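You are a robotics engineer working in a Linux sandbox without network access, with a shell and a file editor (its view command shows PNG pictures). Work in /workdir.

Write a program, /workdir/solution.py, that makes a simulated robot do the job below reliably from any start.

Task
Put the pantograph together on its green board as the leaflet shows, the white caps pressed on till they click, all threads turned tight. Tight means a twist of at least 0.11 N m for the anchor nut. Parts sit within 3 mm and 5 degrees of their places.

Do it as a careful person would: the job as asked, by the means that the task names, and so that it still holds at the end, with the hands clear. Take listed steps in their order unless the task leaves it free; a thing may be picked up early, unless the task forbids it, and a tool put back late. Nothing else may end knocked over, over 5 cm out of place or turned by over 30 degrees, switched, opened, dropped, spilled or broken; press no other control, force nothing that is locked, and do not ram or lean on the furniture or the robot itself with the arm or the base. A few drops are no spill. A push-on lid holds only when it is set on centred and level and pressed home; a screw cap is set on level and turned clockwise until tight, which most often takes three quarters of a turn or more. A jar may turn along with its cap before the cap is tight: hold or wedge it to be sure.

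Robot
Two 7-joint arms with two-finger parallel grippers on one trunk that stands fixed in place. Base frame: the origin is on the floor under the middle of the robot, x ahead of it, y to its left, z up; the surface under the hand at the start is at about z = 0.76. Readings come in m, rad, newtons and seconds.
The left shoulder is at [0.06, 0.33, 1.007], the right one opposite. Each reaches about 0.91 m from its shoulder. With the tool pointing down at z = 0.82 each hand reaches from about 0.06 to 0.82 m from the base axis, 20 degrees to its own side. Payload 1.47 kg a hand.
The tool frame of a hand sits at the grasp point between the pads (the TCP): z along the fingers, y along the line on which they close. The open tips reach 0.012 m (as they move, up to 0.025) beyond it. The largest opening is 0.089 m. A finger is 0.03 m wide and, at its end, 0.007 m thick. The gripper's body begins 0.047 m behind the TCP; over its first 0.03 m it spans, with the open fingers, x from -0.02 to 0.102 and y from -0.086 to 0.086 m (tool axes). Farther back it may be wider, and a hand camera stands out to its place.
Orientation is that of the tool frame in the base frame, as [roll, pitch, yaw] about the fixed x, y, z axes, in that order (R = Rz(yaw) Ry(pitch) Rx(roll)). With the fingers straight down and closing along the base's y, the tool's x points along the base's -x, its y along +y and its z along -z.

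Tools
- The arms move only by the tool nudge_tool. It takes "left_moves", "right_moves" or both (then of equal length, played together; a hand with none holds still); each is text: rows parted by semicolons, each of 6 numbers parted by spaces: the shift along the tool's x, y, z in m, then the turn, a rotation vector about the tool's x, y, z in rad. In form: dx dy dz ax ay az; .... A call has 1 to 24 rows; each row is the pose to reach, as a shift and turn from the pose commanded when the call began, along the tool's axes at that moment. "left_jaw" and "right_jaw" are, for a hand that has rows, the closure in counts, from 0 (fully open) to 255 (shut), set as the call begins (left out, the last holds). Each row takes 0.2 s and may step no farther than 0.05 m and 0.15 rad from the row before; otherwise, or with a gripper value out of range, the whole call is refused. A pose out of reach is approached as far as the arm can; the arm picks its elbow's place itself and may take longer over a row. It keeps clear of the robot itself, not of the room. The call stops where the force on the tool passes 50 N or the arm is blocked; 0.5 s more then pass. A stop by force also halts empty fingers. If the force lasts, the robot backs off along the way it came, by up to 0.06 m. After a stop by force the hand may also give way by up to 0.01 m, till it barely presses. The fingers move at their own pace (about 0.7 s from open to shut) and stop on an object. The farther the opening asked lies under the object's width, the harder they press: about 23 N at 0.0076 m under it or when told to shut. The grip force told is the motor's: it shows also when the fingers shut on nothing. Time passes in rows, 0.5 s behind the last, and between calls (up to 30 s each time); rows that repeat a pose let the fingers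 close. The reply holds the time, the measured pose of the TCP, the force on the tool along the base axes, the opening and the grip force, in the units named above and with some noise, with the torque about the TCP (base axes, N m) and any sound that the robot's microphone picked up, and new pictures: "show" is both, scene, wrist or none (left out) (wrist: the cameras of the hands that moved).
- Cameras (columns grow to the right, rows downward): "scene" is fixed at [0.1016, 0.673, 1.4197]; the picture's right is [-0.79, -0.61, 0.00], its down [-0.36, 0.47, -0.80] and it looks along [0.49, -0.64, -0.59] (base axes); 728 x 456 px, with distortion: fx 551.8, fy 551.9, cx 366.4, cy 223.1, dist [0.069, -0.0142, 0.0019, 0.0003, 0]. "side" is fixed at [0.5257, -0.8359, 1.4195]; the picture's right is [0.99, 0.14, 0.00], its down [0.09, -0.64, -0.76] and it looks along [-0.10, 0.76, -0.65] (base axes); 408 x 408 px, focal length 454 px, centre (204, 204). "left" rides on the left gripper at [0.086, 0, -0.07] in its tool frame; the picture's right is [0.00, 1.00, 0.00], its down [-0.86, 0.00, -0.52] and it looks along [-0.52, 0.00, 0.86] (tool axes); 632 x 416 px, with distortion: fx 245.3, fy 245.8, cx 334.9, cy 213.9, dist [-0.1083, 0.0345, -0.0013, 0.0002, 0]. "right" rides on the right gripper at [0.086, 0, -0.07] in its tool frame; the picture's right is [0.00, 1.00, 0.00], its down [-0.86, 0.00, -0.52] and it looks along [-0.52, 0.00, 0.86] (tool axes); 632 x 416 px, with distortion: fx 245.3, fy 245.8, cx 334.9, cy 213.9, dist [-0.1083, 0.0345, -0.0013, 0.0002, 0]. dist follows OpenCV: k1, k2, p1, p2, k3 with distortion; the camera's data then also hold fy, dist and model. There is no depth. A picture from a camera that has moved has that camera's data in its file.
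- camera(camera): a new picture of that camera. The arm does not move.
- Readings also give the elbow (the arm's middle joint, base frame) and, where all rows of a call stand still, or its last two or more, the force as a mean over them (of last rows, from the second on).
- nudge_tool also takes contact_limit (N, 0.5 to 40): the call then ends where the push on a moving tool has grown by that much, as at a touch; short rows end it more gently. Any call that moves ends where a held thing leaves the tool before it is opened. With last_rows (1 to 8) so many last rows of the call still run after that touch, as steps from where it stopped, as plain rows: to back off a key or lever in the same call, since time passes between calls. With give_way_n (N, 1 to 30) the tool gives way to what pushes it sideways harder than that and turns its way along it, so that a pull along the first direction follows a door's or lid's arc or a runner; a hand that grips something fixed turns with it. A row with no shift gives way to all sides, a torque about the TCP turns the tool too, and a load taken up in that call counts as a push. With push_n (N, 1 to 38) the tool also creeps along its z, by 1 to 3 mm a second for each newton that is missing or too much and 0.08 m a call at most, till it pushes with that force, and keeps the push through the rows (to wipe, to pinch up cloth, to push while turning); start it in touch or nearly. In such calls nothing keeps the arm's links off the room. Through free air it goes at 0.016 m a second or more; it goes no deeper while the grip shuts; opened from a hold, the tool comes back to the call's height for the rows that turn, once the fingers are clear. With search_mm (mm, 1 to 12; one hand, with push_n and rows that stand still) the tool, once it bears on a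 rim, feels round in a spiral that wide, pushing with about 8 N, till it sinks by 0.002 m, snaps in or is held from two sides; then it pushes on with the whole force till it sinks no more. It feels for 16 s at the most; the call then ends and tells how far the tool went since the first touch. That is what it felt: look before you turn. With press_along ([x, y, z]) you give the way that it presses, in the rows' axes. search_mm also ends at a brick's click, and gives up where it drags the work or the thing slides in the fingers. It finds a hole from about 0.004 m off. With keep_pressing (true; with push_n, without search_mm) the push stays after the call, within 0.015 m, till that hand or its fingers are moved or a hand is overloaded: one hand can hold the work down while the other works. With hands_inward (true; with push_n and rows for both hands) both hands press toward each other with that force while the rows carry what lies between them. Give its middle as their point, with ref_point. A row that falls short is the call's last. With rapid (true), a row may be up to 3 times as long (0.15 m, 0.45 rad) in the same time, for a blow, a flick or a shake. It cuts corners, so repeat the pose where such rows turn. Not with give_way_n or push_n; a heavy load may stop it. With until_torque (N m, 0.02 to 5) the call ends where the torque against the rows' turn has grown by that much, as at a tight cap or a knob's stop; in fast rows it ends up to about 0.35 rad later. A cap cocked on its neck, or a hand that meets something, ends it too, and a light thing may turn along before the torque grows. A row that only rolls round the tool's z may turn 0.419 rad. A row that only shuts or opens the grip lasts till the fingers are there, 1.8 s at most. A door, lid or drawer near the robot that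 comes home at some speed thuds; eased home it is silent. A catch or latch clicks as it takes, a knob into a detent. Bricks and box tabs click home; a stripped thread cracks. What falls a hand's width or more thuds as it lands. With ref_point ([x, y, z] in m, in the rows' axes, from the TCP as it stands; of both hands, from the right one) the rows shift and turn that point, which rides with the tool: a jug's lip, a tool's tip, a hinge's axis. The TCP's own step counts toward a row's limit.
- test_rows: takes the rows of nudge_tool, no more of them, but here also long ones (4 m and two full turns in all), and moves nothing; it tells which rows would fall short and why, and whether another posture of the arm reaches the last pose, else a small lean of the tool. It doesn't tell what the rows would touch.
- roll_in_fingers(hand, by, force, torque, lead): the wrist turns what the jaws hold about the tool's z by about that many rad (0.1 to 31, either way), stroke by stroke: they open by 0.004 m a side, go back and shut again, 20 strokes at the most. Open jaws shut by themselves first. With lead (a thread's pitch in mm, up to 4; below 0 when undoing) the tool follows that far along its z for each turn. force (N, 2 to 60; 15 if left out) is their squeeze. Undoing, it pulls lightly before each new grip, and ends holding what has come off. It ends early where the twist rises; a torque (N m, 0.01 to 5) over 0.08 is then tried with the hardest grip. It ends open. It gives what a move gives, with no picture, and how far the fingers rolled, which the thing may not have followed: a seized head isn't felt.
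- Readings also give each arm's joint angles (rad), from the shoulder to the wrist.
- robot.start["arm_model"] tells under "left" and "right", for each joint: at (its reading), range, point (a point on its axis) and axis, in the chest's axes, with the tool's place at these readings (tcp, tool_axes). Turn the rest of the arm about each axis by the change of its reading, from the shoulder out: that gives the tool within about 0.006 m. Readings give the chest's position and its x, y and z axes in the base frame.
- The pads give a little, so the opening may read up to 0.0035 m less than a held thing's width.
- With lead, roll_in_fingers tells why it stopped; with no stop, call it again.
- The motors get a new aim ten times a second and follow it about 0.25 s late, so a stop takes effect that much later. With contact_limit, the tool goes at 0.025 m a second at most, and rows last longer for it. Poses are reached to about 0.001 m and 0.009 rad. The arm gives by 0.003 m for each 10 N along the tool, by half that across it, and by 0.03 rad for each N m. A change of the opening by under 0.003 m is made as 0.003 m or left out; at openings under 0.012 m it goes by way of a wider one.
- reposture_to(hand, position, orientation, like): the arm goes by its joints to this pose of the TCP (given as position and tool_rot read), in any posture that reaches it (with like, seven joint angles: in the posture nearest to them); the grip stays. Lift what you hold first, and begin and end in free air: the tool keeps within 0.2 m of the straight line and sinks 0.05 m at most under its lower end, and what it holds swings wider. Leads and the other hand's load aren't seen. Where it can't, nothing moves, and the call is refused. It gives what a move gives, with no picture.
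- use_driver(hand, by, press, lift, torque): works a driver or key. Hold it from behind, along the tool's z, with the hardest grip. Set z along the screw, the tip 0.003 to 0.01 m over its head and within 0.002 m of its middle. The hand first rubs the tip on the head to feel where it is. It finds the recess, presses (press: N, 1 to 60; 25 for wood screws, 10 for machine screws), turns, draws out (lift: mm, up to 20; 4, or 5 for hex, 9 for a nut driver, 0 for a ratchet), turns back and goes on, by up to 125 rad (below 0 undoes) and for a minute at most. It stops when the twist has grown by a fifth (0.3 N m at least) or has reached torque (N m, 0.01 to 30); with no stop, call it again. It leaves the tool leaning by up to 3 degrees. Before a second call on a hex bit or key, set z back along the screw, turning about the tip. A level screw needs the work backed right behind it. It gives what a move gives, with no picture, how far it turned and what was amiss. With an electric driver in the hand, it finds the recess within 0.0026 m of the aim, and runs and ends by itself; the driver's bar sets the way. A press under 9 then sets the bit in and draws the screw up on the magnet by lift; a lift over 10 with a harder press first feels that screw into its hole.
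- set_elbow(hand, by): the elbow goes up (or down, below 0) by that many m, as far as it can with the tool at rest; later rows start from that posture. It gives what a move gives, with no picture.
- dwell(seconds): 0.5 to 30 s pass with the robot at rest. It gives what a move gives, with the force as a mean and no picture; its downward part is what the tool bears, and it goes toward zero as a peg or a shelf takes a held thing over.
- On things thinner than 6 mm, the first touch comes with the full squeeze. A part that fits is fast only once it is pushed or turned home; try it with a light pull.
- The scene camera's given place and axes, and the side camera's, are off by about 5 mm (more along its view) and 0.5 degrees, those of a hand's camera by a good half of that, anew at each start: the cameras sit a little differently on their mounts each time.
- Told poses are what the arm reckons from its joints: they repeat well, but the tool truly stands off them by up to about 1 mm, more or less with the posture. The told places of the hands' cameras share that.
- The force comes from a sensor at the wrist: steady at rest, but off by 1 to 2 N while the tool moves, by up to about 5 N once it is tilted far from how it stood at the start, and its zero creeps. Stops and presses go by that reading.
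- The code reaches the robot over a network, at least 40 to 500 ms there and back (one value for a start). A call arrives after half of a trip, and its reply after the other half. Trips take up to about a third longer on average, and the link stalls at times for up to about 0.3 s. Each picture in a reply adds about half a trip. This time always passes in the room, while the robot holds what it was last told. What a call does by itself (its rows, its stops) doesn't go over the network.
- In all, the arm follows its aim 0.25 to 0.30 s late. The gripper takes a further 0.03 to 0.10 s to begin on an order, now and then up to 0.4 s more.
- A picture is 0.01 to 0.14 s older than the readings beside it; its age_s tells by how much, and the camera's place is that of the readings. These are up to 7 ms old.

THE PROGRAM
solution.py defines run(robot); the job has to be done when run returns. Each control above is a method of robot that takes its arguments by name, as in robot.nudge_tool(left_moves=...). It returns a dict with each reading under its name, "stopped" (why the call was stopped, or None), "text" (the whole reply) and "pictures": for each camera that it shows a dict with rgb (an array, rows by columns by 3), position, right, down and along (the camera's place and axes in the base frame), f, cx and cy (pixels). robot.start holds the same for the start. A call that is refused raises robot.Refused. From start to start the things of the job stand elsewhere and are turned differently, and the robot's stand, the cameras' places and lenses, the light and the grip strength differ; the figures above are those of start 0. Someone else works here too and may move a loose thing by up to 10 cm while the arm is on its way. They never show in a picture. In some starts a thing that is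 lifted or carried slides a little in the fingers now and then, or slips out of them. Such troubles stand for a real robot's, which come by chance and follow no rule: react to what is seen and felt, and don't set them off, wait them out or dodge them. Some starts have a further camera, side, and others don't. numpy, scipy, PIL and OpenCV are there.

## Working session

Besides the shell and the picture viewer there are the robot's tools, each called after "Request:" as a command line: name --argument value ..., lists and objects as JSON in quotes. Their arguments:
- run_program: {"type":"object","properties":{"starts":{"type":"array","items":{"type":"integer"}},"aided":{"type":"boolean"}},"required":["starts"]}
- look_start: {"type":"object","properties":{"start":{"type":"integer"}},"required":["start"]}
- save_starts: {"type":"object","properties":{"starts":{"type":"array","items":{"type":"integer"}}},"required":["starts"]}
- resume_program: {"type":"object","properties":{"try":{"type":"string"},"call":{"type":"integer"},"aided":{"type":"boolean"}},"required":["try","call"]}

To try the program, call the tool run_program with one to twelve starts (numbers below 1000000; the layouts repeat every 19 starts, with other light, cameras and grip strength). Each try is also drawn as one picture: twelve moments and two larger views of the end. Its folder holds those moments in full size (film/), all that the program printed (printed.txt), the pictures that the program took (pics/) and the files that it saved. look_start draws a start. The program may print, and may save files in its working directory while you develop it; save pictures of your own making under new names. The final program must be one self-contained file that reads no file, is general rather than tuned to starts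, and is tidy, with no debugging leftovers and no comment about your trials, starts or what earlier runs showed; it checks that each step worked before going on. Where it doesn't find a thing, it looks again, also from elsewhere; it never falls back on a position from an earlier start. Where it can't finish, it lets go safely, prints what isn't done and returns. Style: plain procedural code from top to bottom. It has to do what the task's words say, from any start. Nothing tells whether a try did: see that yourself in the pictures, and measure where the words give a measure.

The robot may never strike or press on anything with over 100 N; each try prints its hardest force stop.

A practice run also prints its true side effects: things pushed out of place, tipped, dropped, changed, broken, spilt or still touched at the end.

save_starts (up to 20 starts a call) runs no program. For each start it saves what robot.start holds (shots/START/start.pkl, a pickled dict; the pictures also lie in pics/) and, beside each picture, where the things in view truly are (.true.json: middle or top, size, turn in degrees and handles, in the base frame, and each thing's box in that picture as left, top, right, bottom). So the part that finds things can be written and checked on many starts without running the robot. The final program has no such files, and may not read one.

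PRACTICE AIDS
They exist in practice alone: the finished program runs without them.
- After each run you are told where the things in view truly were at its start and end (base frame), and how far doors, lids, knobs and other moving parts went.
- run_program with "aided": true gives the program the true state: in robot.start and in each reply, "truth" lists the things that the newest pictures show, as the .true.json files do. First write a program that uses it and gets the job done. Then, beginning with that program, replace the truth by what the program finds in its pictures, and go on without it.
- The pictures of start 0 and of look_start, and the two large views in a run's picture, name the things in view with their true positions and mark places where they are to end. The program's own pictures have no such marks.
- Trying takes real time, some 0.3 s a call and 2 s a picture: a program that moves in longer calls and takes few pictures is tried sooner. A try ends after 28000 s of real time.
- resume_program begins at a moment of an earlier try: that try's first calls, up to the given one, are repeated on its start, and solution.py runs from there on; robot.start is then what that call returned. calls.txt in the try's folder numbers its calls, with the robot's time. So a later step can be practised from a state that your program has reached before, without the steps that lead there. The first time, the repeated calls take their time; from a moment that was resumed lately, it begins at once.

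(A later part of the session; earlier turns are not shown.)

```bash
cd /workdir && cp -r src src_047 && python3 build.py final && grep -n '#D\|note(\|keep(' solution.py; python3 -c "import solution" && cat src/20_camera.py src/25_colour.py src/30_board.py src/50_parts.py
```

```text
# ---------------------------------------------------------------- pictures

def finger_boxes(width):
    """Boxes round the fingers and their links, in the tool frame."""
    half, tip = width / 2, tip_reach(width)
    right = [((-0.015, 0.015), (half, half + 0.007), (tip - 0.04, tip)),
             ((-0.009, 0.009), (half, half + 0.012), (tip - 0.04, tip - 0.004)),
             ((-0.017, 0.017), (half - 0.002, half + 0.022), (tip - 0.065, tip - 0.033)),
             ((-0.017, 0.017), (0.012, half * 0.6 + 0.06), (-0.08, tip - 0.05))]
    return right + [(x, (-y[1], -y[0]), z) for x, y, z in right]


def make_view(picture, hand=None, width=FULL_OPENING):
    """A picture with its camera; for a hand's camera also the tool's pose and the fingers' mask."""
    rgb = picture["rgb"].astype(np.float32)
    view = {"hand": hand, "rgb": cv2.GaussianBlur(rgb, (0, 0), 0.7),
            "focal": np.array([picture["f"], picture.get("fy", picture["f"])]),
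            "centre": np.array([picture["cx"], picture["cy"]]),
            "dist": np.array(picture.get("dist", np.zeros(5)), float),
            "told": (np.array(picture["position"], float),
                     nearest_turn(np.array([picture[k] for k in ("right", "down", "along")], float))),
            "width": width}
    view["place"], view["axes"] = view["told"]
    view["clear"] = np.ones(rgb.shape[:2], np.uint8)
    if hand:
        view["tool_axes"] = view["axes"].T @ CAMERA_AXES
        view["tool"] = view["place"] - view["tool_axes"] @ CAMERA_AT
        apply_mount(view)
    return view


def apply_mount(view):
    """Correct a hand's camera by the measured error of its mount."""
    mount, (place, axes) = STATE["mount"][view["hand"]], view["told"]
    view["place"], view["axes"] = place + mount[:3] @ axes, turn(-mount[3:]) @ axes
    view["clear"] = np.ones_like(view["clear"])
    for box in finger_boxes(view["width"]) + [((-0.03, 0.037), (-0.06, 0.06), (-0.075, -0.047))]:
        corners = box_corners(box)
        edges = np.linspace(corners[:, None], corners[None], 5).reshape(-1, 3)
        pixels, ahead = project(view, view["tool"] + edges @ view["tool_axes"].T)
        cv2.fillConvexPoly(view["clear"], cv2.convexHull(pixels[ahead].round().astype(np.int32)), 0)
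    view["clear"] = cv2.erode(view["clear"], np.ones((3, 3), np.uint8))


def project(view, points):
    """Pixels of points, and which of the points lie in the lens's field."""
    local = (points - view["place"]) @ view["axes"].T
    depth = np.maximum(local[..., 2], 1e-3)
    x, y = np.clip(local[..., 0] / depth, -3, 3), np.clip(local[..., 1] / depth, -3, 3)
    k1, k2, p1, p2, k3 = view["dist"]
    r2 = x * x + y * y
    gain = 1 + r2 * (k1 + r2 * (k2 + r2 * k3))
    pixels = np.stack([x * gain + 2 * p1 * x * y + p2 * (r2 + 2 * x * x),
                       y * gain + 2 * p2 * x * y + p1 * (r2 + 2 * y * y)], -1)
    return pixels * view["focal"] + view["centre"], (local[..., 2] > 0.01) & (r2 < 4)


def sample(image, pixels, method=cv2.INTER_LINEAR):
    """The image's values at any array of pixels; zero outside."""
    count = pixels.size // 2
    grid = np.zeros((-(-max(count, 1) // 1024) * 1024, 2), np.float32)
    grid[:count] = pixels.reshape(-1, 2)
    values = cv2.remap(image, grid.reshape(-1, 1024, 2), None, method)
    return values.reshape(-1, *image.shape[2:])[:count].reshape(*pixels.shape[:-1], *image.shape[2:])


def seen_at(view, image, points):
    """The image's values at points of the room, and which points the camera has in sight."""
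    pixels, ahead = project(view, points)
    return sample(image, pixels), ahead & (sample(view["clear"], pixels, cv2.INTER_NEAREST) > 0)


def plane_grid(middle, half, z, cell):
    xs, ys = (np.arange(m - h, m + h, cell) for m, h in zip(middle[:2], np.broadcast_to(half, 2)))
    return np.stack([*np.meshgrid(xs, ys, indexing="ij"), np.full((len(xs), len(ys)), z)], -1)


def across_contour(view, points, tangents, outwards, reach):
    """Search lines across a contour, in half-pixel steps. Returns their pixels, the direction
    in the room that they follow, the size of a pixel there, and which lines are in sight."""
    normals = unit(cross(tangents, points - view["place"]))
    normals *= np.where(dot(normals, outwards) < 0, -1, 1)[..., None]
    pixels, ahead = project(view, points)
    step = project(view, points + normals * 0.1 * MM)[0] - pixels
    size = 0.1 * MM / (length(step) + 1e-9)
    lines = pixels[..., None, :] + unit(step)[..., None, :] * np.arange(-reach, reach + 0.1, 0.5)[:, None]
    middle = 2 * reach
    clear = sample(view["clear"], lines[..., [middle - 4, middle, middle + 4], :], cv2.INTER_NEAREST)
    return lines, normals, size, ahead & clear.all(-1)


def peak(scores):
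    """Where each row of scores is highest, in pixels from its middle, and how high."""
    index = scores[..., 1:-1].argmax(-1)[..., None] + 1
    before, top, after = (np.take_along_axis(scores, index + k, -1)[..., 0] for k in (-1, 0, 1))
    fine = np.clip(0.5 * (before - after) / np.minimum(before - 2 * top + after, -1e-6), -1, 1)
    return (index[..., 0] + fine - (scores.shape[-1] - 1) / 2) / 2, top


def find_edges(view, contour, reach):
    """Match a contour to the picture. Each of its points names the colour step it shows, from
    inside to outside. Returns points, normals, offsets along them, pixel sizes and which count."""
    points, tangents, outwards, colours = contour
    lines, normals, size, in_sight = across_contour(view, points, tangents, outwards, reach + 1)
    values = np.einsum("nkc,nc->nk", sample(view["rgb"], lines, cv2.INTER_CUBIC), colours)
    offset, strength = peak(values[:, 2:] - values[:, :-2])
    keep = in_sight & (size < 1.6 * MM)
    found = (strength > 3) & (np.abs(offset) < reach)
    return points[keep], normals[keep], (offset * size)[keep], size[keep], found[keep]


def circle_contour(centre, radius, colour, count=28):
    out = flat(np.linspace(0, 2 * np.pi, count, endpoint=False))
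    return centre + radius * out, cross(UP, out), out, np.tile(colour, (count, 1))


def line_contour(a, b, out, colour, count):
    points = np.linspace(a, b, count)
    return points, *(np.tile(v, (count, 1)) for v in (unit(b - a), out, colour))


def join(contours):
    return tuple(np.concatenate(column) for column in zip(*contours))


def only(contour, keep):
    return tuple(column[keep] for column in contour)


def placed(contour, origin, axes):
    points, tangents, outwards, colours = contour
    return origin + points @ axes.T, tangents @ axes.T, outwards @ axes.T, colours


def last_view(hand):
    return make_view(STATE["reply"]["pictures"][hand], hand, opening(hand))


def look(hand):
    """Come to rest and take a picture with this hand's camera."""
    hold_still(hand, 3, show="wrist")
    return last_view(hand)


# ---------------------------------------------------------------- colours

# Ranges of log(red / green), log(blue / green), log(blue / red) and log(green), each taken
# against the colour of the board, so that the light and the camera's cast drop out.
ANY = (-9, 9)
PALETTE = {"mat": ((-0.15, 0.22), (0.12, 0.6), (0.04, 9), ANY),
           "board": ((-0.2, 0.15), (-0.25, 0.1), ANY, ANY),
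           "grey": ((0.15, 0.48), (-0.08, 0.35), (-0.42, 0.03), ANY),
           "black": ((0.15, 0.48), (-0.08, 0.35), (-0.42, 0.03), (-9, 0.2)),
           "white": ((0.15, 0.48), (-0.08, 0.35), (-0.42, 0.05), (0.05, 9)),
           "red": ((0.62, 9), (-0.15, 0.4), ANY, ANY),
           "yellow": ((0.28, 0.68), (-9, -0.33), ANY, ANY),
           "brass": ((0.28, 1.1), (-9, -0.33), ANY, ANY),
           "lattice": ((0.72, 9), (-9, -0.3), ANY, ANY),
           "wood": ((0.42, 0.68), (-0.55, -0.1), ANY, ANY)}
COLOUR_OF = {"foot": "black", "tracer": "red", "cap": "white", "ring": "white", "nut": "brass",
             "holder": "brass", "long": "wood", "short": "wood"}


def near_lines(view, redness):
    """The share of thin red lines round each pixel. They alone tell the yellow cloth from brass."""
    pixel = (view["place"][2] - TABLE_Z) / view["focal"][0]
    redness = cv2.GaussianBlur(redness, (0, 0), 0.5 * MM / pixel)
    ridges = cv2.morphologyEx(redness, cv2.MORPH_TOPHAT, disc(max(3 * MM / pixel, 2.3)).astype(np.uint8))
    return cv2.GaussianBlur(np.clip((ridges - 0.12) / 0.1, 0, 1), (0, 0), 2 * MM / pixel)


def colour_map(view, colour):
    """How well each pixel of a hand camera's view has that colour, from 0 to 1."""
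    if colour not in view:
        red, green, blue = cv2.split(np.log(view["rgb"] + 6) - STATE["tint"][view["hand"]])
        inside = [np.minimum(value - low, high - value) * sharpness for value, (low, high), sharpness
                  in zip((red - green, blue - green, blue - red, green), PALETTE[colour], (14, 14, 14, 5))]
        if colour == "brass":
            inside.append(0.5 - 5 * near_lines(view, red - green))
        view[colour] = cv2.convertScaleAbs(np.clip(np.min(inside, 0) + 0.5, 0, 1), alpha=255)
    return view[colour] / np.float32(255)


def colour_votes(views, colour, points):
    """The mean of a colour at points of the room, over the views that have them in sight."""
    total, count = 0.0, 0.3
    for view in views:
        value, in_sight = seen_at(view, colour_map(view, colour), points)
        total, count = total + value * in_sight, count + in_sight
    return (total / count).astype(np.float32)


def measure_tint(views):
    grid = board_point(plane_grid([0, 0], BOARD_HALF - 0.01, 0, 5 * MM))
    colours = [rgb[in_sight] for rgb, in_sight in (seen_at(view, view["rgb"], grid) for view in views)]
    STATE["tint"][views[0]["hand"]] = np.log(np.percentile(np.concatenate(colours), 60, axis=0) + 6).astype(np.float32)


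# ---------------------------------------------------------------- the board

BRIGHTER = np.ones(3) / np.sqrt(3)
# A step from the board to the cloth that neither shade on the board nor the cloth's pattern shows.
TO_CLOTH = np.array([0.88, -0.41, -0.23])


def greenness(rgb):
    logs = np.log(rgb + 8)
    return ((logs[..., 1] - logs[..., 0] > 0.17) & (logs[..., 1] - logs[..., 2] > 0.06)
            & (logs[..., 1] - logs[..., 2] < 0.55)).astype(np.float32)


def board_point(local):
    origin, axes = STATE["board"]
    return origin + np.asarray(local) @ axes.T


def on_board(points):
    origin, axes = STATE["board"]
    return (np.asarray(points) - origin) @ axes


def local_seat(step):
    """The pose, in the board's frame, of the part that this step fits."""
    _, spots, height = STEPS[step]
    first, last = SPOTS[spots[0]], SPOTS[spots[-1]]
    return (first + last) / 2 + UP * height * MM, turn(UP * bearing(last - first))


def seat(step):
    origin, axes = local_seat(step)
    return board_point(origin), STATE["board"][1] @ axes


def board_contour(view):
    """The edges of the board, its posts, its empty recesses and its arms that face this camera."""
    eye, done, parts = on_board(view["place"]), STATE["done"], []
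    for axis in (0, 1):
        for side in (-1, 1):
            out, along = np.eye(3)[axis] * side, np.eye(3)[1 - axis] * (BOARD_HALF[1 - axis] - 3 * MM)
            middle = out * BOARD_HALF[axis] - UP * BOARD_THICK * (eye @ out > BOARD_HALF[axis])
            parts.append(line_contour(middle - along, middle + along, out, TO_CLOTH, 50))
    if "arm 1" not in done:
        parts.append(circle_contour(SPOTS["anchor"] + UP * ANCHOR_HEIGHT, POST_RADIUS, [-0.8, -0.5, 0.2]))
    if "arm 3" not in done:
        parts.append(circle_contour(SPOTS["boss"] + UP * BOSS_HEIGHT, POST_RADIUS, -BRIGHTER))
    for name in RECESSES:
        if f"foot {name}" not in done:
            rim = circle_contour(SPOTS[name], RECESS_RADIUS, BRIGHTER, 40)
            parts.append(only(rim, dot(unit(rim[0] - eye), rim[2]) > 0.12))
    for step in done:
        if STEPS[step][0] in ARM_HOLES:
            origin, axes = local_seat(step)
            edges = placed(arm_contour(STEPS[step][0], (eye - origin) @ axes), origin, axes)
            nearest = np.min([length((edges[0] - spot)[:, :2]) for spot in SPOTS.values()], 0)
            parts.append(only(edges, nearest > 13 * MM))
    return placed(join(parts), *STATE["board"])


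def best_rectangle(evidence, cell, half, rim):
    """Where a rectangle best covers the evidence, with none on a rim round it: score, cell and yaw."""
    size = np.arange(-int((length(half) + rim) / cell), int((length(half) + rim) / cell) + 1) * cell
    around = np.stack(np.meshgrid(size, size, [0], indexing="ij"), -1)[:, :, 0]
    best = (-np.inf, None, None)
    for yaw in np.arange(-np.pi / 2, np.pi / 2, 0.04):
        beyond = (np.abs(around @ turn(UP * yaw))[..., :2] - half).max(-1)
        inside, outside = beyond < 0, (beyond >= 0) & (beyond < rim)
        mask = (inside / inside.sum() - 0.7 * outside / outside.sum()).astype(np.float32)
        scores = cv2.filter2D(evidence, -1, mask, borderType=cv2.BORDER_CONSTANT)
        index = np.unravel_index(scores.argmax(), scores.shape)
        best = max(best, (scores[index], index, yaw), key=lambda entry: entry[0])
    return best


def spot_board(views):
    """A rough pose of the board, from the green that the views show on its plane."""
    grid = plane_grid([0.58, 0.0], [0.42, 0.6], TABLE_Z + BOARD_THICK, 4 * MM)
    total, count = 0.0, 0.3
    for view in views:
        green, in_sight = seen_at(view, greenness(view["rgb"]), grid)
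        total, count = total + green * in_sight, count + in_sight
    evidence = ((total - 0.4 * (count - 0.3)) / count).astype(np.float32)
    score, index, yaw = best_rectangle(evidence, 4 * MM, BOARD_HALF, 0.02)
    if score < 0.15:
        raise Setback("the board is not in sight")
    STATE["board"] = grid[index], turn(UP * yaw)


def orient_board(views):
    """Of the two ways round, take the one with the white boss and the brass post in place."""
    origin, axes = STATE["board"]
    ring = circle_contour(np.zeros(3), 7 * MM, BRIGHTER)[0]
    scores = []
    for way in (axes, axes @ turn(UP * np.pi)):
        green = [np.zeros(1)]
        for name, height in (("anchor", ANCHOR_HEIGHT), ("boss", BOSS_HEIGHT)):
            for view in views:
                rgb, in_sight = seen_at(view, view["rgb"], origin + (SPOTS[name] + UP * height + ring) @ way.T)
                green.append(greenness(rgb)[in_sight] - 0.5)
        scores.append((np.concatenate(green).sum(), way))
    STATE["board"] = origin, min(scores, key=lambda entry: entry[0])[1]


def fit_board(views, reaches=(5, 3, 2), mount=False):
    """Refine the board's pose on its edges and, if asked, the mount of the views' camera too.
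    Returns the share of edges found."""
    hand = views[0]["hand"]
    loose = 1e-6 if not mount else 1.0
    spread = np.array([0.02, 0.02, 1e-6 if mount else 0.5 * MM, 0.0015, 0.0015, 0.1,
                       *[0.01 * loose] * 3, *[0.01 * loose] * 3])
    for reach in reaches:
        origin, axes = STATE["board"]
        rows, wanted, weights, expected = [], [], [], 0
        for view in views:
            points, normals, offsets, size, found = find_edges(view, board_contour(view), reach)
            own = -np.c_[normals @ view["axes"].T, cross(points - view["place"], normals) @ view["axes"].T]
            rows.append(np.c_[normals, cross(points - origin, normals), own * mount][found])
            wanted.append(offsets[found])
            weights.append(1 / (0.6 * size[found]))
            expected += len(found)
        drift = np.r_[0, 0, origin[2] - TABLE_Z - BOARD_THICK, swing(UP, axes[:, 2])[:2], np.zeros(7)]
        step, met = robust_step(np.concatenate(rows), np.concatenate(wanted), np.concatenate(weights),
                                np.diag(1 / spread), -drift / spread, 0.35 * reach)
        STATE["board"] = origin + step[:3], turn(step[3:6]) @ axes
        if mount:
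            STATE["mount"][hand] = STATE["mount"][hand] + step[6:]
            for view in views:
                apply_mount(view)
    return met.sum() / max(expected, 60)


# ---------------------------------------------------------------- the shapes of the small parts

# Each is a stack of cylinders (from, to, radius) up its axis, from the middle of the widest one.
SHAPES = {kind: np.array(stack) * MM for kind, stack in {
    "foot": [(-7, 7, 11), (7, 25, 2.4)],
    "tracer": [(-7, 7, 11), (7, 25, 2.4)],
    "cap": [(-6.5, 6.5, 9)],
    "nut": [(-3.5, 3.5, 11), (-8.5, -3.5, 6)],
    "ring": [(-5.5, 5.5, 13)],
    "holder": [(-8, 8, 7), (-19, -8, 2.4), (-22.5, -19, 1.8), (-25, -22.5, 0.6), (8, 23, 2.8)]}.items()}
BORES = {"cap": [(-6.5 * MM, 2.4 * MM)], "nut": [(-8.5 * MM, 2.2 * MM), (3.5 * MM, 2.2 * MM)],
         "ring": [(-5.5 * MM, 2.7 * MM), (5.5 * MM, 2.7 * MM)]}
ARM_HOLES = {"long": np.linspace(-103.1, 103.1, 7) * MM, "short": np.linspace(-51.55, 51.55, 3) * MM}
ARM_HALF = {"long": np.array([113.1, 8, 2.5]) * MM, "short": np.array([61.55, 8, 2.5]) * MM}
# A loose arm lies on two cleats. This is one of them, and how far out it stands as a share of half the arm.
CLEAT = [(-10 * MM, -2.5 * MM, 7.5 * MM)]
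CLEAT_AT = 0.6
# Rolled further than this about its length, an arm does not fall flat by itself.
ON_EDGE = 1.2


def ray_hits(shape, points, rays, nearest):
    """Whether rays, in a part's own frame, pass through it beyond that distance."""
    a = rays[..., 0] ** 2 + rays[..., 1] ** 2 + 1e-12
    b = points[..., 0] * rays[..., 0] + points[..., 1] * rays[..., 1]
    c = points[..., 0] ** 2 + points[..., 1] ** 2
    climb = np.where(np.abs(rays[..., 2]) < 1e-9, 1e-9, rays[..., 2])
    hit = False
    for low, high, radius in shape:
        root = np.sqrt(np.maximum(b * b - a * (c - radius ** 2), 0))
        ends = (low - points[..., 2]) / climb, (high - points[..., 2]) / climb
        enter = np.maximum(np.maximum((-b - root) / a, np.minimum(*ends)), nearest)
        hit = hit | (np.minimum((-b + root) / a, np.maximum(*ends)) > enter)
    return hit


def part_contour(kind, base, axis, eye, spacing=1.5 * MM):
    """The edges of a part seen from the eye, for one pose or an array of poses.
    Returns points, tangents, outward directions, which are in sight and which are outline."""
    shape = SHAPES[kind]
    along = dot(eye - base, axis)[..., None]
    towards = eye - base - along * axis
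    across = length(towards)[..., None]
    frame = np.stack([unit(towards), cross(axis, unit(towards)), axis], -2)
    zero = 0 * across
    rims = [(z, radius, side) for low, high, radius in shape for z, side in ((low, -1), (high, 1))
            if not any(z in other[:2] and other[2] > radius for other in shape)]
    pieces = []
    for z, radius, side in rims + [(z, radius, 0) for z, radius in BORES.get(kind, [])]:
        count = int(2 * np.pi * radius / spacing / 2) * 2 + 2
        out = flat(zero + (np.arange(count) + 0.5) * 2 * np.pi / count)
        pieces.append((radius * out + UP * z, cross(UP, out), out + UP * side))
    for low, high, radius in shape:
        heights = np.arange(low + spacing / 2, high, spacing)
        for side in (-1, 1):
            out = flat(side * np.arccos(np.minimum(radius / (across + 1e-9), 1)) + 0 * heights)
            pieces.append((radius * out + UP * heights[:, None], UP + 0 * out, out))
    points, tangents, outwards = (np.concatenate(column, -2) for column in zip(*pieces))
    rays = unit(np.stack([across, zero, along], -1) - points)
    normals = unit(cross(tangents, rays))
    normals *= np.where(dot(normals, outwards) < 0, -1, 1)[..., None]
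    visible = ~ray_hits(shape, points + 0.02 * MM * outwards, rays, 0.2 * MM)
    outline = visible & ~ray_hits(shape, points + 0.7 * MM * normals, rays, -1.0)
    return base[..., None, :] + points @ frame, tangents @ frame, normals @ frame, visible, outline


def find_any_edges(view, points, tangents, outwards, reach):
    """Like find_edges, for edges whose colours aren't known; the nearer of two equal ones wins."""
    lines, normals, size, in_sight = across_contour(view, points, tangents, outwards, reach + 1)
    values = np.maximum(sample(view["rgb"], lines, cv2.INTER_CUBIC), 1)
    steps, light_steps = (length(v[:, 2:] - v[:, :-2]) for v in (values, values ** 1.9))
    away = np.linspace(-1, 1, steps.shape[1])
    summit = light_steps >= ndimage.maximum_filter1d(light_steps, 3, axis=1)
    index = (np.sqrt(steps) * summit * (1 - 0.6 * away ** 2))[:, 1:-1].argmax(1) + 1
    offset, _ = peak(light_steps * (np.abs(np.arange(steps.shape[1]) - index[:, None]) <= 1))
    strength = steps[np.arange(len(index)), index]
    trust = np.clip(strength / 12, 0, 1) * (strength > 3) * (np.abs(offset) < reach)
    return points[in_sight], normals[in_sight], (offset * size)[in_sight], size[in_sight], trust[in_sight]


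def roll_of(pose):
    """How far an arm is rolled about its length from lying flat."""
    return np.arctan2(abs(pose[1][2, 1]), abs(pose[1][2, 2]))


def arm_contour(kind, eye, roll=0.0):
    """The outline and the holes of a wooden arm, in its own frame like the eye.
    The holes of an arm that stands on its edge don't show dark."""
    half, parts = ARM_HALF[kind], []
    for way, first, second in ((0, 1, 2), (1, 2, 0), (2, 0, 1)):
        along = np.eye(3)[way] * (half[way] - 1.5 * MM)
        for a, b in product((-1, 1), repeat=2):
            out = a * np.eye(3)[first] + b * np.eye(3)[second]
            if (a * eye[first] > half[first]) != (b * eye[second] > half[second]):
                parts.append(line_contour(out * half - along, out * half + along, out, [-0.8, 0.25, 0.35],
                                          (32, 8, 2)[way]))
    for x in ARM_HOLES[kind]:
        hole = np.array([x, 0, half[2] * np.sign(eye[2])])
        if abs(unit(eye - hole)[2]) > 0.25 and roll < ON_EDGE:
            parts.append(circle_contour(hole, 2.75 * MM, [0.75, 0.65, 0], 14))
    return join(parts)


def edges_of(kind, pose, view, reach, floor=0.0):
    """A part's edges matched to a view, but for those that are sunk under the floor."""
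    origin, axes = pose
    if kind in ARM_HOLES:
        return find_edges(view, placed(arm_contour(kind, (view["place"] - origin) @ axes, roll_of(pose)), *pose), reach)
    points, tangents, outwards, visible, _ = part_contour(kind, origin, axes[:, 2], view["place"], MM)
    visible &= points[:, 2] > floor
    return find_any_edges(view, points[visible], tangents[visible], outwards[visible], reach)


def fit_pose(kind, pose, views, spread, frame=np.eye(3), reaches=(4, 3, 2, 2), floor=0.0):
    """Refine a part's pose on its edges. The spread tells how far it may be off, along and about
    the frame's axes; a seventh unknown takes up the blur that swells or shrinks an outline.
    Returns the pose and the share of its edges that are in place."""
    origin, axes = pose
    prior = np.eye(7)
    prior[:6, :6] = np.kron(np.eye(2), frame.T)
    prior /= np.r_[spread, 0.3 * MM][:, None]
    for reach in reaches:
        points, normals, offsets, size, trust = join(edges_of(kind, (origin, axes), view, reach, floor)
                                                     for view in views)
        drift = np.r_[origin - pose[0], turn_of(axes @ pose[1].T), 0]
        rows, weights = np.c_[normals, cross(points - origin, normals), np.ones(len(size))], trust / (0.8 * size)
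        step, _ = robust_step(rows, offsets, weights, prior, -prior @ drift, 0.5 * reach)
        origin, axes = origin + step[:3], turn(step[3:6]) @ axes
    in_place = trust / (1 + ((offsets - rows @ step) / size) ** 2)
    return (origin, axes), in_place.sum() / max(len(trust), 30)
```

```bash
cd /workdir && cat src/55_find.py src/60_relief.py
```

```text
# ---------------------------------------------------------------- finding the parts

def disc(radius):
    """A round kernel; the radius is in cells."""
    size = np.arange(-int(radius), int(radius) + 1)
    return (np.hypot(size[:, None], size) <= radius).astype(np.float32)


def upright(axis):
    """The frame whose z is this axis."""
    return turn(swing(UP, axis))


def tilt_of(pose):
    return np.arccos(np.clip(pose[1][2, 2], -1, 1))


def depth_below(kind, axes):
    """How far the lowest point of a small part with this axis lies under its middle."""
    climb = axes[..., 2]
    return np.max([radius * np.sqrt(np.maximum(1 - climb ** 2, 0)) - end * climb
                   for low, high, radius in SHAPES[kind] for end in (low, high)], 0)


def body_colour(kind):
    """Black and white both glint and shade, so outlines go by their common grey."""
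    return "grey" if COLOUR_OF[kind] in ("black", "white") else COLOUR_OF[kind]


def spot_blobs(views, colour, middle, half):
    """Middles of round patches of a colour on the table that the views agree on, the clearest first."""
    cell = 1.5 * MM
    inner = disc(6.5 * MM / cell)
    rim = disc(21 * MM / cell) - np.pad(disc(15.5 * MM / cell), 4)
    grids = np.array([plane_grid(middle, half, TABLE_Z + z * MM, cell) for z in (7, 12, 17, 22)])
    votes = [colour_votes(views, colour, grid) for grid in grids]
    filled, around = (np.array([cv2.filter2D(layer, -1, kernel / kernel.sum()) for layer in votes])
                      for kernel in (inner, rim))
    ground = sum(colour_votes(views, name, grids[0]) for name in ("mat", "board", "yellow", "lattice"))
    scores = (filled - 0.7 * around) * (filled > 0.55) * (cv2.filter2D(ground, -1, rim / rim.sum()) > 0.4)
    tops = (scores >= ndimage.maximum_filter(scores, (7, 13, 13))) & (scores > (0.42 if colour == "brass" else 0.55))
    blobs = []
    for point in grids[tops][np.argsort(-scores[tops])]:
        if all(length((point - other)[:2]) > 14 * MM for other in blobs):
            blobs.append(point)
    return blobs


def edge_maps(view):
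    """For eight directions, how strong an edge that runs that way is near each pixel, from 0 to 1."""
    if "edges" not in view:
        gx, gy = (cv2.Sobel(view["rgb"], -1, k, 1 - k, scale=0.125) for k in (1, 0))
        xx, xy, yy = dot(gx, gx), dot(gx, gy), dot(gy, gy)
        size = np.sqrt(xx + yy)
        across = ((xx * s * s - 2 * xy * s * c + yy * c * c) / (size ** 2 + 1e-3)
                  for c, s, _ in flat(np.arange(8) * np.pi / 8).tolist())
        maps = (cv2.GaussianBlur(share ** 2 * size / (size + 5), (0, 0), 0.8) for share in across)
        view["edges"] = np.array([cv2.convertScaleAbs(image, alpha=255) for image in maps])
    return view["edges"] / np.float32(255)


def inner_points(kind):
    """Points inside a small part with the colour that each shows and its weight."""
    low, high, radius = SHAPES[kind][0]
    rim = flat(np.arange(8) * np.pi / 4) * (radius - 2 * MM)
    pieces = [(np.r_[rim + UP * (low + 2 * MM), rim + UP * (high - 2 * MM)], body_colour(kind), 0.5)]
    return pieces + [(UP * np.linspace(start + 2 * MM, end - 2 * MM, 4)[:, None], "grey", 0.2)
                     for start, end, thickness in SHAPES[kind] if 2 * MM < thickness < 3 * MM]


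@lru_cache
def frames_all_round(count):
    """The upright frame, and so many more with their z spread evenly over all directions."""
    index = np.arange(count) + 0.5
    climb = 1 - 2 * index / max(count, 1)
    axes = flat(index * 2.39996) * np.sqrt(1 - climb ** 2)[:, None] + UP * climb[:, None]
    return np.array([upright(axis) for axis in (UP, *axes)])


def resting_poses(kind, middle, views, count):
    """The likeliest distinct poses of a small part resting on the ground near a middle; the first is upright."""
    frames = frames_all_round(300 * (count > 1))
    axes = frames[:, :, 2]
    origins = middle * [1, 1, 0] + UP * (LEVELS[1] + depth_below(kind, axes))[:, None]
    shifts = np.array([plane_grid([0, 0], 7.5 * MM, z - LEVELS[1], 1.5 * MM) for z in LEVELS]).reshape(-1, 3)
    scores = np.zeros((len(axes), len(shifts)))
    for view in views:
        height, width = view["clear"].shape
        steps = project(view, origins[0] + shifts)[0] - project(view, origins[0])[0]
        steps = steps.round().astype(int) @ [1, width]

        def gather(maps, points, layers, weights):
            pixels = project(view, points)[0].round().astype(int)
            weights = weights * seen_at(view, view["clear"], points)[1] / weights.sum(1, keepdims=True)
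            starts = layers * height * width + pixels @ [1, width]
            return np.array([weight @ (maps.take(start[:, None] + steps, mode="clip") - 0.35)
                             for start, weight in zip(starts, weights.astype(np.float32))])

        points, tangents, _, visible, _ = part_contour(kind, origins, axes, view["place"], 4 * MM)
        along = project(view, points + tangents * MM)[0] - project(view, points)[0]
        scores += gather(edge_maps(view), points, np.round(bearing(along) * 8 / np.pi).astype(int) % 8, visible)
        for points, colour, weight in inner_points(kind):
            points = origins[:, None] + points @ frames.transpose(0, 2, 1)
            scores += weight * gather(colour_map(view, colour), points, 0, np.ones(points.shape[:2]))
    poses = []
    for _ in range(count):
        way = scores.max(1).argmax() if poses else 0
        poses.append((origins[way] + shifts[scores[way].argmax()], frames[way]))
        scores[axes @ axes[way] > 0.97] = -np.inf
    return poses


def likeness(kind, pose, edges, views):
    """How surely a small part lies in this pose: its edges are in place, its colour fills its
    outline and ends there, and it rests on something."""
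    origin, axes = pose
    fill = spill = 0.0
    for view in views:
        points, _, outwards, _, outline = part_contour(kind, origin, axes[:, 2], view["place"], 2 * MM)
        body = outline & (length(cross(points - origin, axes[:, 2])) > 5 * MM)
        points, outwards = points[body], outwards[body]
        inside = np.r_[points - 2.5 * MM * outwards, (points + origin) / 2]
        fill += np.mean(np.multiply(*seen_at(view, colour_map(view, COLOUR_OF[kind]), inside)))
        spill += np.mean(seen_at(view, colour_map(view, body_colour(kind)), points + 3 * MM * outwards)[0])
    gap = np.abs(origin[2] - depth_below(kind, axes[:, 2]) - LEVELS).min()
    return edges + 0.5 * (fill - spill) / (len(views) + 0.5) - min(0.15, 0.03 * max(0, gap / MM - 1.5))


def settle(kind, middle, views, count):
    """The pose of a small part of this kind near this middle that fits the views best, and how well."""
    close = min(length(view["place"] - middle) for view in views) < 0.17
    fits = [fit_pose(kind, pose, views, [3 * MM] * 3 + [0.2] * 3, reaches=reaches)
            for pose in resting_poses(kind, middle, views, count)
            for reaches in [(3, 3, 2, 2)] + [(7, 5, 4, 3, 2, 2)] * int(close)]
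    return max(((pose, likeness(kind, pose, edges, views)) for pose, edges in fits), key=lambda fit: fit[1])


def settle_arm(kind, pose, views):
    """The pose of an arm near this one, flat or on its edge, that fits the views best, and how well."""
    axes = turn(UP * bearing(pose[1][:, 0])) @ turn([0, -np.arcsin(pose[1][2, 0]), 0])
    return max((fit_pose(kind, (pose[0], axes @ turn([roll, 0, 0])), views, [5 * MM] * 3 + [0.1, 0.1, 0.1],
                         reaches=(6, 5, 4, 3, 2, 2)) for roll in (0, np.pi / 2)), key=lambda fit: fit[1])


def arm_over_line(kind, origin, axes, views):
    """An arm may lie high or low, or slope across others. Of the poses over this line on the table,
    this is the one with the most wood in it and the least round it."""
    end = ARM_HALF[kind][0] / MM
    quarter = [(x, y, weight) for x in np.linspace(5, end - 3, 8) for y, weight in ((5, 1), (12, -0.5))]
    quarter += [(end - 3, 4, 0.7), (end + 3, 4, -0.7), (end + 8, 4, -0.4)]
    marks = np.array([(a * x, b * y, 2.5, weight) for x, y, weight in quarter for a in (-1, 1) for b in (-1, 1)])
    shifts = np.array([*product(range(-48, 49, 6), (-3, 0, 3), range(3, 40, 4))]) * MM
    origins = origin + shifts @ axes.T
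    frames = axes @ np.array([turn([0, pitch, 0]) for pitch in np.linspace(-0.2, 0.2, 9)])
    points = origins[:, None, None] + marks[:, :3] * MM @ frames.transpose(0, 2, 1)
    scores = colour_votes(views, "wood", points) @ marks[:, 3]
    place, way = np.unravel_index(scores.argmax(), scores.shape)
    return origins[place], frames[way]


def covers(kind, pose, points, margin):
    """Whether points lie over or under an arm."""
    return (np.abs((points - pose[0]) @ turn(UP * bearing(pose[1][:, 0]))) < ARM_HALF[kind] + margin)[..., :2].all(-1)


def spot_arms(views, middle, half):
    """The arms that lie loose round this middle, from the colour of their wood."""
    cell = 2.5 * MM
    grids = np.array([plane_grid(middle, half, TABLE_Z + z * MM, cell) for z in (10, 18, 26, 34)])
    evidence, arms = np.max([colour_votes(views, "wood", grid) for grid in grids], 0), []
    for step in STATE["done"]:
        if STEPS[step][0] in ARM_HALF:
            evidence[covers(STEPS[step][0], seat(step), grids[0], 5 * MM)] = 0.15
    for kind in ["long"] * still_wanted("long") + ["short"] * still_wanted("short"):
        score, index, yaw = best_rectangle(evidence, cell, ARM_HALF[kind][:2], 6 * MM)
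        pose = arm_over_line(kind, np.r_[grids[0][index][:2], TABLE_Z], turn(UP * yaw), views)
        pose, edges = settle_arm(kind, pose, views)
        note('  arm', kind, pose[0], score, edges)  #D
        if score > 0.25 and edges > 0.45:
            arms.append({"kind": kind, "pose": pose, "score": edges + score})
            evidence[covers(kind, pose, grids[0], 5 * MM)] = 0.15
    return arms


def boss_edges(pose, views):
    """How far the views bear out the nut's boss and bore in this pose."""
    points, _, offsets, size, trust = join(edges_of("nut", pose, view, 2) for view in views)
    fine = length(cross(points - pose[0], pose[1][:, 2])) < SHAPES["nut"][0][2] - MM
    return (trust / (1 + (offsets / size) ** 2) - 0.4)[fine].sum()


def bore_below(pose, views):
    """How clearly the views show a cap's dark bore in the lower face of this pose, and none in the upper."""
    ring, total = flat(np.arange(12) * np.pi / 6) @ pose[1].T, 0.0
    for view, end in product(views, (-1, 1)):
        face = pose[0] + end * SHAPES["cap"][0][1] * pose[1][:, 2]
        if end * unit(view["place"] - face) @ pose[1][:, 2] > 0.25:
            inner, outer = (seen_at(view, view["rgb"], face + radius * MM * ring)[0].mean(-1) for radius in (1.2, 5))
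            total += end * (inner.mean() / (np.median(outer) + 1) - 0.9)
    return total


def blunter_on_top(pose, views):
    """The holder's upper pin ends square and its lower one in a point. This is how much more of their
    bright metal the views show at the corners of the upper end of this pose than of the lower."""
    along = np.outer([1, -1], np.arange(20.5, 22.6, 0.5) * MM)[..., None] * pose[1][:, 2]
    across = np.outer([1, -1], np.array([1.5, 2, 2.5, 3.75, 4.4, 5]) * MM).reshape(-1, 1, 1, 1)
    total = 0.0
    for view in views:
        side = unit(cross(pose[1][:, 2], pose[0] - view["place"]))
        rgb, in_sight = seen_at(view, view["rgb"], pose[0] + along + across * side)
        upper, lower = np.tile([1, 1, 1, -1, -1, -1], 2) @ rgb.min(-1).mean(-1)
        total += (upper - lower) * in_sight.all()
    return total


def right_way_round(kind, pose, views):
    """Of a pose and the same upside down, the one that the views bear out. Only the ring has no right way."""
    ways = [pose, (pose[0], pose[1] * [1, -1, -1])]
    if kind in ("foot", "tracer"):
        return pose
    if kind == "ring":
        return max(ways, key=lambda way: way[1][2, 2])
    evidence = {"nut": boss_edges, "cap": bore_below, "holder": blunter_on_top}[kind]
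    ways = [fit_pose(kind, way, views, [2 * MM] * 3 + [0.1] * 3, reaches=(3, 2, 2))[0] for way in ways]
    note('  ends', kind, [evidence(way, views) for way in ways])  #D
    return max(ways, key=lambda way: evidence(way, views))


def identify(colour, middle, views, count):
    """The small part of this colour that best explains the views near this middle, of so many poses tried."""
    views = [view for view in views if seen_at(view, view["clear"], middle[None])[1][0]]
    parts = [{"kind": None, "pose": (middle, np.eye(3)), "score": 0.0}]
    for kind in SHAPES:
        if body_colour(kind) == colour and len(views) > 1:
            pose, score = settle(kind, middle, views, count)
            parts.append({"kind": kind, "pose": pose, "score": score})
    return max(parts, key=lambda part: part["score"])


# ---------------------------------------------------------------- what stands in the way

CELL = 2 * MM
MAP_HALF = np.array([0.36, 0.64])
MARGINS = np.array([2, 4, 8, 14]) * MM
WIDE = 0.022
OVER_PARTS = TABLE_Z + 0.04
PARKED = np.array([0.32, 0.45, 1.0])
# The palm, the camera, the box behind the palm and the wrist, in the tool frame.
HAND_BOXES = [((-0.03, 0.03), (-0.047, 0.047), (-0.12, -0.047)), ((0.06, 0.103), (-0.02, 0.02), (-0.1, -0.047)),
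              ((-0.062, -0.03), (-0.03, 0.03), (-0.13, -0.085)), ((-0.05, 0.05), (-0.058, 0.058), (-0.31, -0.12))]


def cells(points):
    """The indices of points in a height map."""
    index = ((points[..., :2] - STATE["home"][:2] + MAP_HALF) / CELL).round().astype(int)
    return tuple(np.moveaxis(np.clip(index, 0, (2 * MAP_HALF / CELL).round().astype(int) - 1), -1, 0))


def grow(image, radius):
    return cv2.dilate(image.astype(np.float32), disc(radius / CELL).astype(np.uint8))


def wider_than(mask, radius):
    return grow(grow(~mask, radius) == 0, radius) > 0


def lattice(box, spacing):
    """Points all over the faces of a box."""
    sides = [np.linspace(low, high, int((high - low) / spacing) + 2) for low, high in box]
    points = np.stack(np.meshgrid(*sides), -1).reshape(-1, 3)
    return points[(points[:, :, None] == np.array(box)).any((1, 2))]


@lru_cache
def surface(kind):
    """Points all over a part, in its own frame."""
    if kind in ARM_HALF:
        return lattice([(-half, half) for half in ARM_HALF[kind]], 1.8 * MM)
    pieces = []
    for low, high, radius in {**SHAPES, **POSTS, "cleat": CLEAT}[kind]:
        points = lattice([(-radius, radius), (-radius, radius), (low, high)], 1.2 * MM)
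        points[:, :2] *= np.minimum(1, radius / (length(points[:, :2]) + 1e-9))[:, None]
        pieces.append(points)
    return np.concatenate(pieces)


def stamp(heights, kind, pose):
    points = pose[0] + surface(kind) @ pose[1].T
    np.maximum.at(heights, cells(points), points[:, 2])


def over_board(points, margin):
    return (np.abs(on_board(points)[..., :2]) < BOARD_HALF + margin).all(-1)


def bare(view):
    return sum(colour_map(view, name) for name in ("mat", "yellow", "lattice"))


def map_ground(views):
    """Where the table, a mat or the board is in plain sight, and where things hide the table."""
    grid = plane_grid(STATE["home"], MAP_HALF - 1e-6, TABLE_Z + 3 * MM, CELL)
    ground = over_board(grid, 4 * MM)
    for view in views:
        value, in_sight = seen_at(view, bare(view), grid)
        ground |= in_sight & (value > 0.6)
    labels = ndimage.label(ground)[0]
    ground &= (np.bincount(labels.ravel()) > 0.02 / CELL ** 2)[labels]
    # What isn't ground is floor if it lies before the table or beside it, and a thing if it lies further on.
    return ground, ndimage.minimum_filter1d(np.maximum.accumulate(ground, 0), 31, axis=1) & ~ground


def map_table(views, ground, things):
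    """The heights of the table, its mats and the things on it that aren't part of the job."""
    grid = plane_grid(STATE["home"], MAP_HALF - 1e-6, TABLE_Z + 3 * MM, CELL)
    table, surfaces = ground | things, [bare(view) + colour_map(view, "board") for view in views]
    heights = np.zeros(ground.shape, np.float32)
    around = table & (grow(wider_than(things, 3 * MM), 0.04) > 0)
    for height in np.array([0, 10, 22, 36, 50]) * MM:
        points = grid[around] + UP * height
        for view, image in zip(views, surfaces):
            value, in_sight = seen_at(view, image, points)
            rays = points - view["place"]
            behind = cells(points - rays * (height / rays[:, 2:]))
            points = points[~(in_sight & ((ground[behind] & (value > 0.6)) | ~table[behind]))]
        heights[cells(points)] = height + 0.015
    parts = np.zeros_like(heights)
    for part in STATE["loose"]:
        stamp(parts, part["kind"], part["pose"])
    foreign = (grow(parts, 5 * MM) == 0) & ~over_board(grid, 6 * MM)
    heights *= wider_than((heights > 0) & foreign, 2 * MM)
    # A wide thing may be as tall as a leaning card that hides that much of the table.
    depth = ndimage.distance_transform_edt(things) * CELL
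    heights = np.maximum(heights, np.minimum(0.02 + 2.75 * depth, 0.3) * wider_than(things & foreign, WIDE))
    mats = np.zeros(ground.shape, np.uint8)
    blue = colour_votes(views, "mat", grid + UP * 3 * MM) > 0.4
    for outline in cv2.findContours(blue.astype(np.uint8), cv2.RETR_EXTERNAL, cv2.CHAIN_APPROX_SIMPLE)[0]:
        if cv2.contourArea(outline) > 0.004 / CELL ** 2:
            cv2.fillConvexPoly(mats, cv2.convexHull(outline), 1)
    return TABLE_Z + np.maximum(heights, MAT_THICK * mats).astype(np.float32)


def relief(without=None):
    """The heights of everything, and the same widened by each of the margins."""
    heights = STATE["table"].copy()
    heights[cells(board_point(plane_grid([0, 0], BOARD_HALF, 0, MM)))] = LEVELS[2]
    for name in POSTS:
        stamp(heights, name, (board_point(SPOTS[name]), np.eye(3)))
    for step in STATE["done"]:
        stamp(heights, STEPS[step][0], seat(step))
    for point in STATE["cleats"]:
        stamp(heights, "cleat", (point, np.eye(3)))
    for part in STATE["loose"]:
        if part is not without:
            stamp(heights, part["kind"], part["pose"])
    return np.array([heights] + [grow(heights, margin) for margin in MARGINS])


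@lru_cache
def hand_points(*widths):
    """Points on the fingers at these openings, and on the rest of the hand and the wrist."""
    boxes = [finger_boxes(width) for width in widths]
    fingers = [lattice(box, 5 * MM) for each in boxes for box in each[:3] + each[4:7]]
    body = [lattice(box, 0.02) for box in HAND_BOXES + boxes[-1][3::4]]
    return np.concatenate(fingers), np.concatenate(body)


def lift_needed(heights, places, axes, points):
    """By how much each of these tool poses has to rise for its points to be over the heights of one map or several."""
    points = places[:, None] + points @ axes.transpose(0, 2, 1)
    return (heights[(..., *cells(points))] - points[..., 2]).max(-1)


def hand_and_load(hand, width):
    """Points on the fingers and on what they hold, and points on the rest of the hand."""
    fingers, body = hand_points(round(max(opening(hand), width or 0), 2))
    if held := STATE["held"]:
        fingers = np.r_[fingers, held["grip"][0] + surface(held["kind"])[::7] @ held["grip"][1].T]
    return fingers, body


def cross_over(hand, place, axes, width=None, **options):
    """Rise, cross over all that is in the way, and come down on a pose. What is tall stands at the
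    far side of the table, so the way may bend towards the robot."""
    wide, (fingers, body) = relief()[-1], hand_and_load(hand, width)
    poses = [STATE["aim"][hand][:2]] + path_to(hand, place, axes, 0.025 if STATE["held"] else 0.035)
    places, frames = (np.array(column) for column in zip(*poses))
    bend = np.minimum(np.sin(np.linspace(0, np.pi, len(poses))) * 1.5, 1)[:, None] * [-1, 0, 0]
    ways = []
    for back in (0, 0.06, 0.12):
        way = places + back * bend
        lifts = np.maximum(lift_needed(np.maximum(wide, OVER_PARTS), way, frames, fingers),
                           lift_needed(wide, way, frames, body))
        level = (way[:, 2] + lifts).max() + 8 * MM
        ways.append((np.maximum(level - places[:, 2], 0).mean() + 0.4 * back, np.maximum(way, UP * level - [9, 9, 0])))
    way = min(ways, key=lambda entry: entry[0])[1]
    corners = [poses[0], (way[0], frames[0]), *zip(way, frames), (way[-1], axes), poses[-1]]
    rows = [(a + (b - a) * share, frame) for (a, _), (b, frame) in zip(corners, corners[1:])
            for count in [int(length(b - a) / 0.036) + 1] for share in np.arange(1, count + 1) / count]
    return follow(hand, rows, width, **options)


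def unwind(hand):
    """The shoulder and the upper arm wind up against each other as the arm moves about. They are
    turned back where the upper arm stands upright, so that the hand hardly stirs."""
    place, axes, _ = STATE["aim"][hand]
    heading = np.clip(outward(hand, place), -0.5, 0.5)
    place = shoulder(hand) + 0.45 * flat(heading) - UP * 0.05
    axes = tool_axes(heading + np.clip(wrap(bearing(cross(axes[:, 1], -UP)) - heading), -1.2, 1.2))
    lift = lift_needed(grow(relief()[-1], 0.03), place[None], axes[None], np.concatenate(hand_and_load(hand, 0)))[0]
    place = place + UP * max(lift + 0.06, 0)
    cross_over(hand, place, axes)
    joints = elbow_up(hand, place, axes)[0]
    try:
        STATE["reply"] = STATE["robot"].reposture_to(hand=hand, position=place.tolist(), like=joints.tolist(),
                                                     orientation=Rotation.from_matrix(axes).as_euler("xyz").tolist())
    except STATE["robot"].Refused as refusal:
        print(f"The {hand} arm keeps its posture: {refusal}")
    forget_aim(hand)


def travel(hand, place, axes, width=None, **options):
    """Go to a pose from anywhere, with the other hand out of the way and the arm in a good posture."""
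    make_room(hand)
    joints, far = np.abs(reading(hand, "joint angles")), length((place - STATE["aim"][hand][0])[:2]) > 0.12
    wound = joints[0] > 2.4 or (far and joints[2] > (1.05 if STATE["held"] else 0.7) and place[0] > PARKED[0])
    for _ in range(2):
        try:
            if wound:
                unwind(hand)
            return cross_over(hand, place, axes, width, **options)
        except Shortfall:
            wound = True
    STATE["shunned"].append((hand, place, axes))
    raise Setback(f"the {hand} hand could not get to a pose")


def look_from(hand, place, axes, width=None):
    travel(hand, place, axes, width, rest=3, show="wrist")
    return last_view(hand)


def parking(hand):
    return PARKED * [1, 1 if hand == "left" else -1, 1]


def park(hand):
    place = parking(hand)
    if length(tool_pose(hand)[0] - place) > 0.03:
        travel(hand, place, tool_axes(outward(hand, place)))


def make_room(hand):
    """One hand works at a time; the other waits at its own side."""
    if STATE["working"] != hand:
        park(STATE["working"])
        STATE["working"] = hand
```

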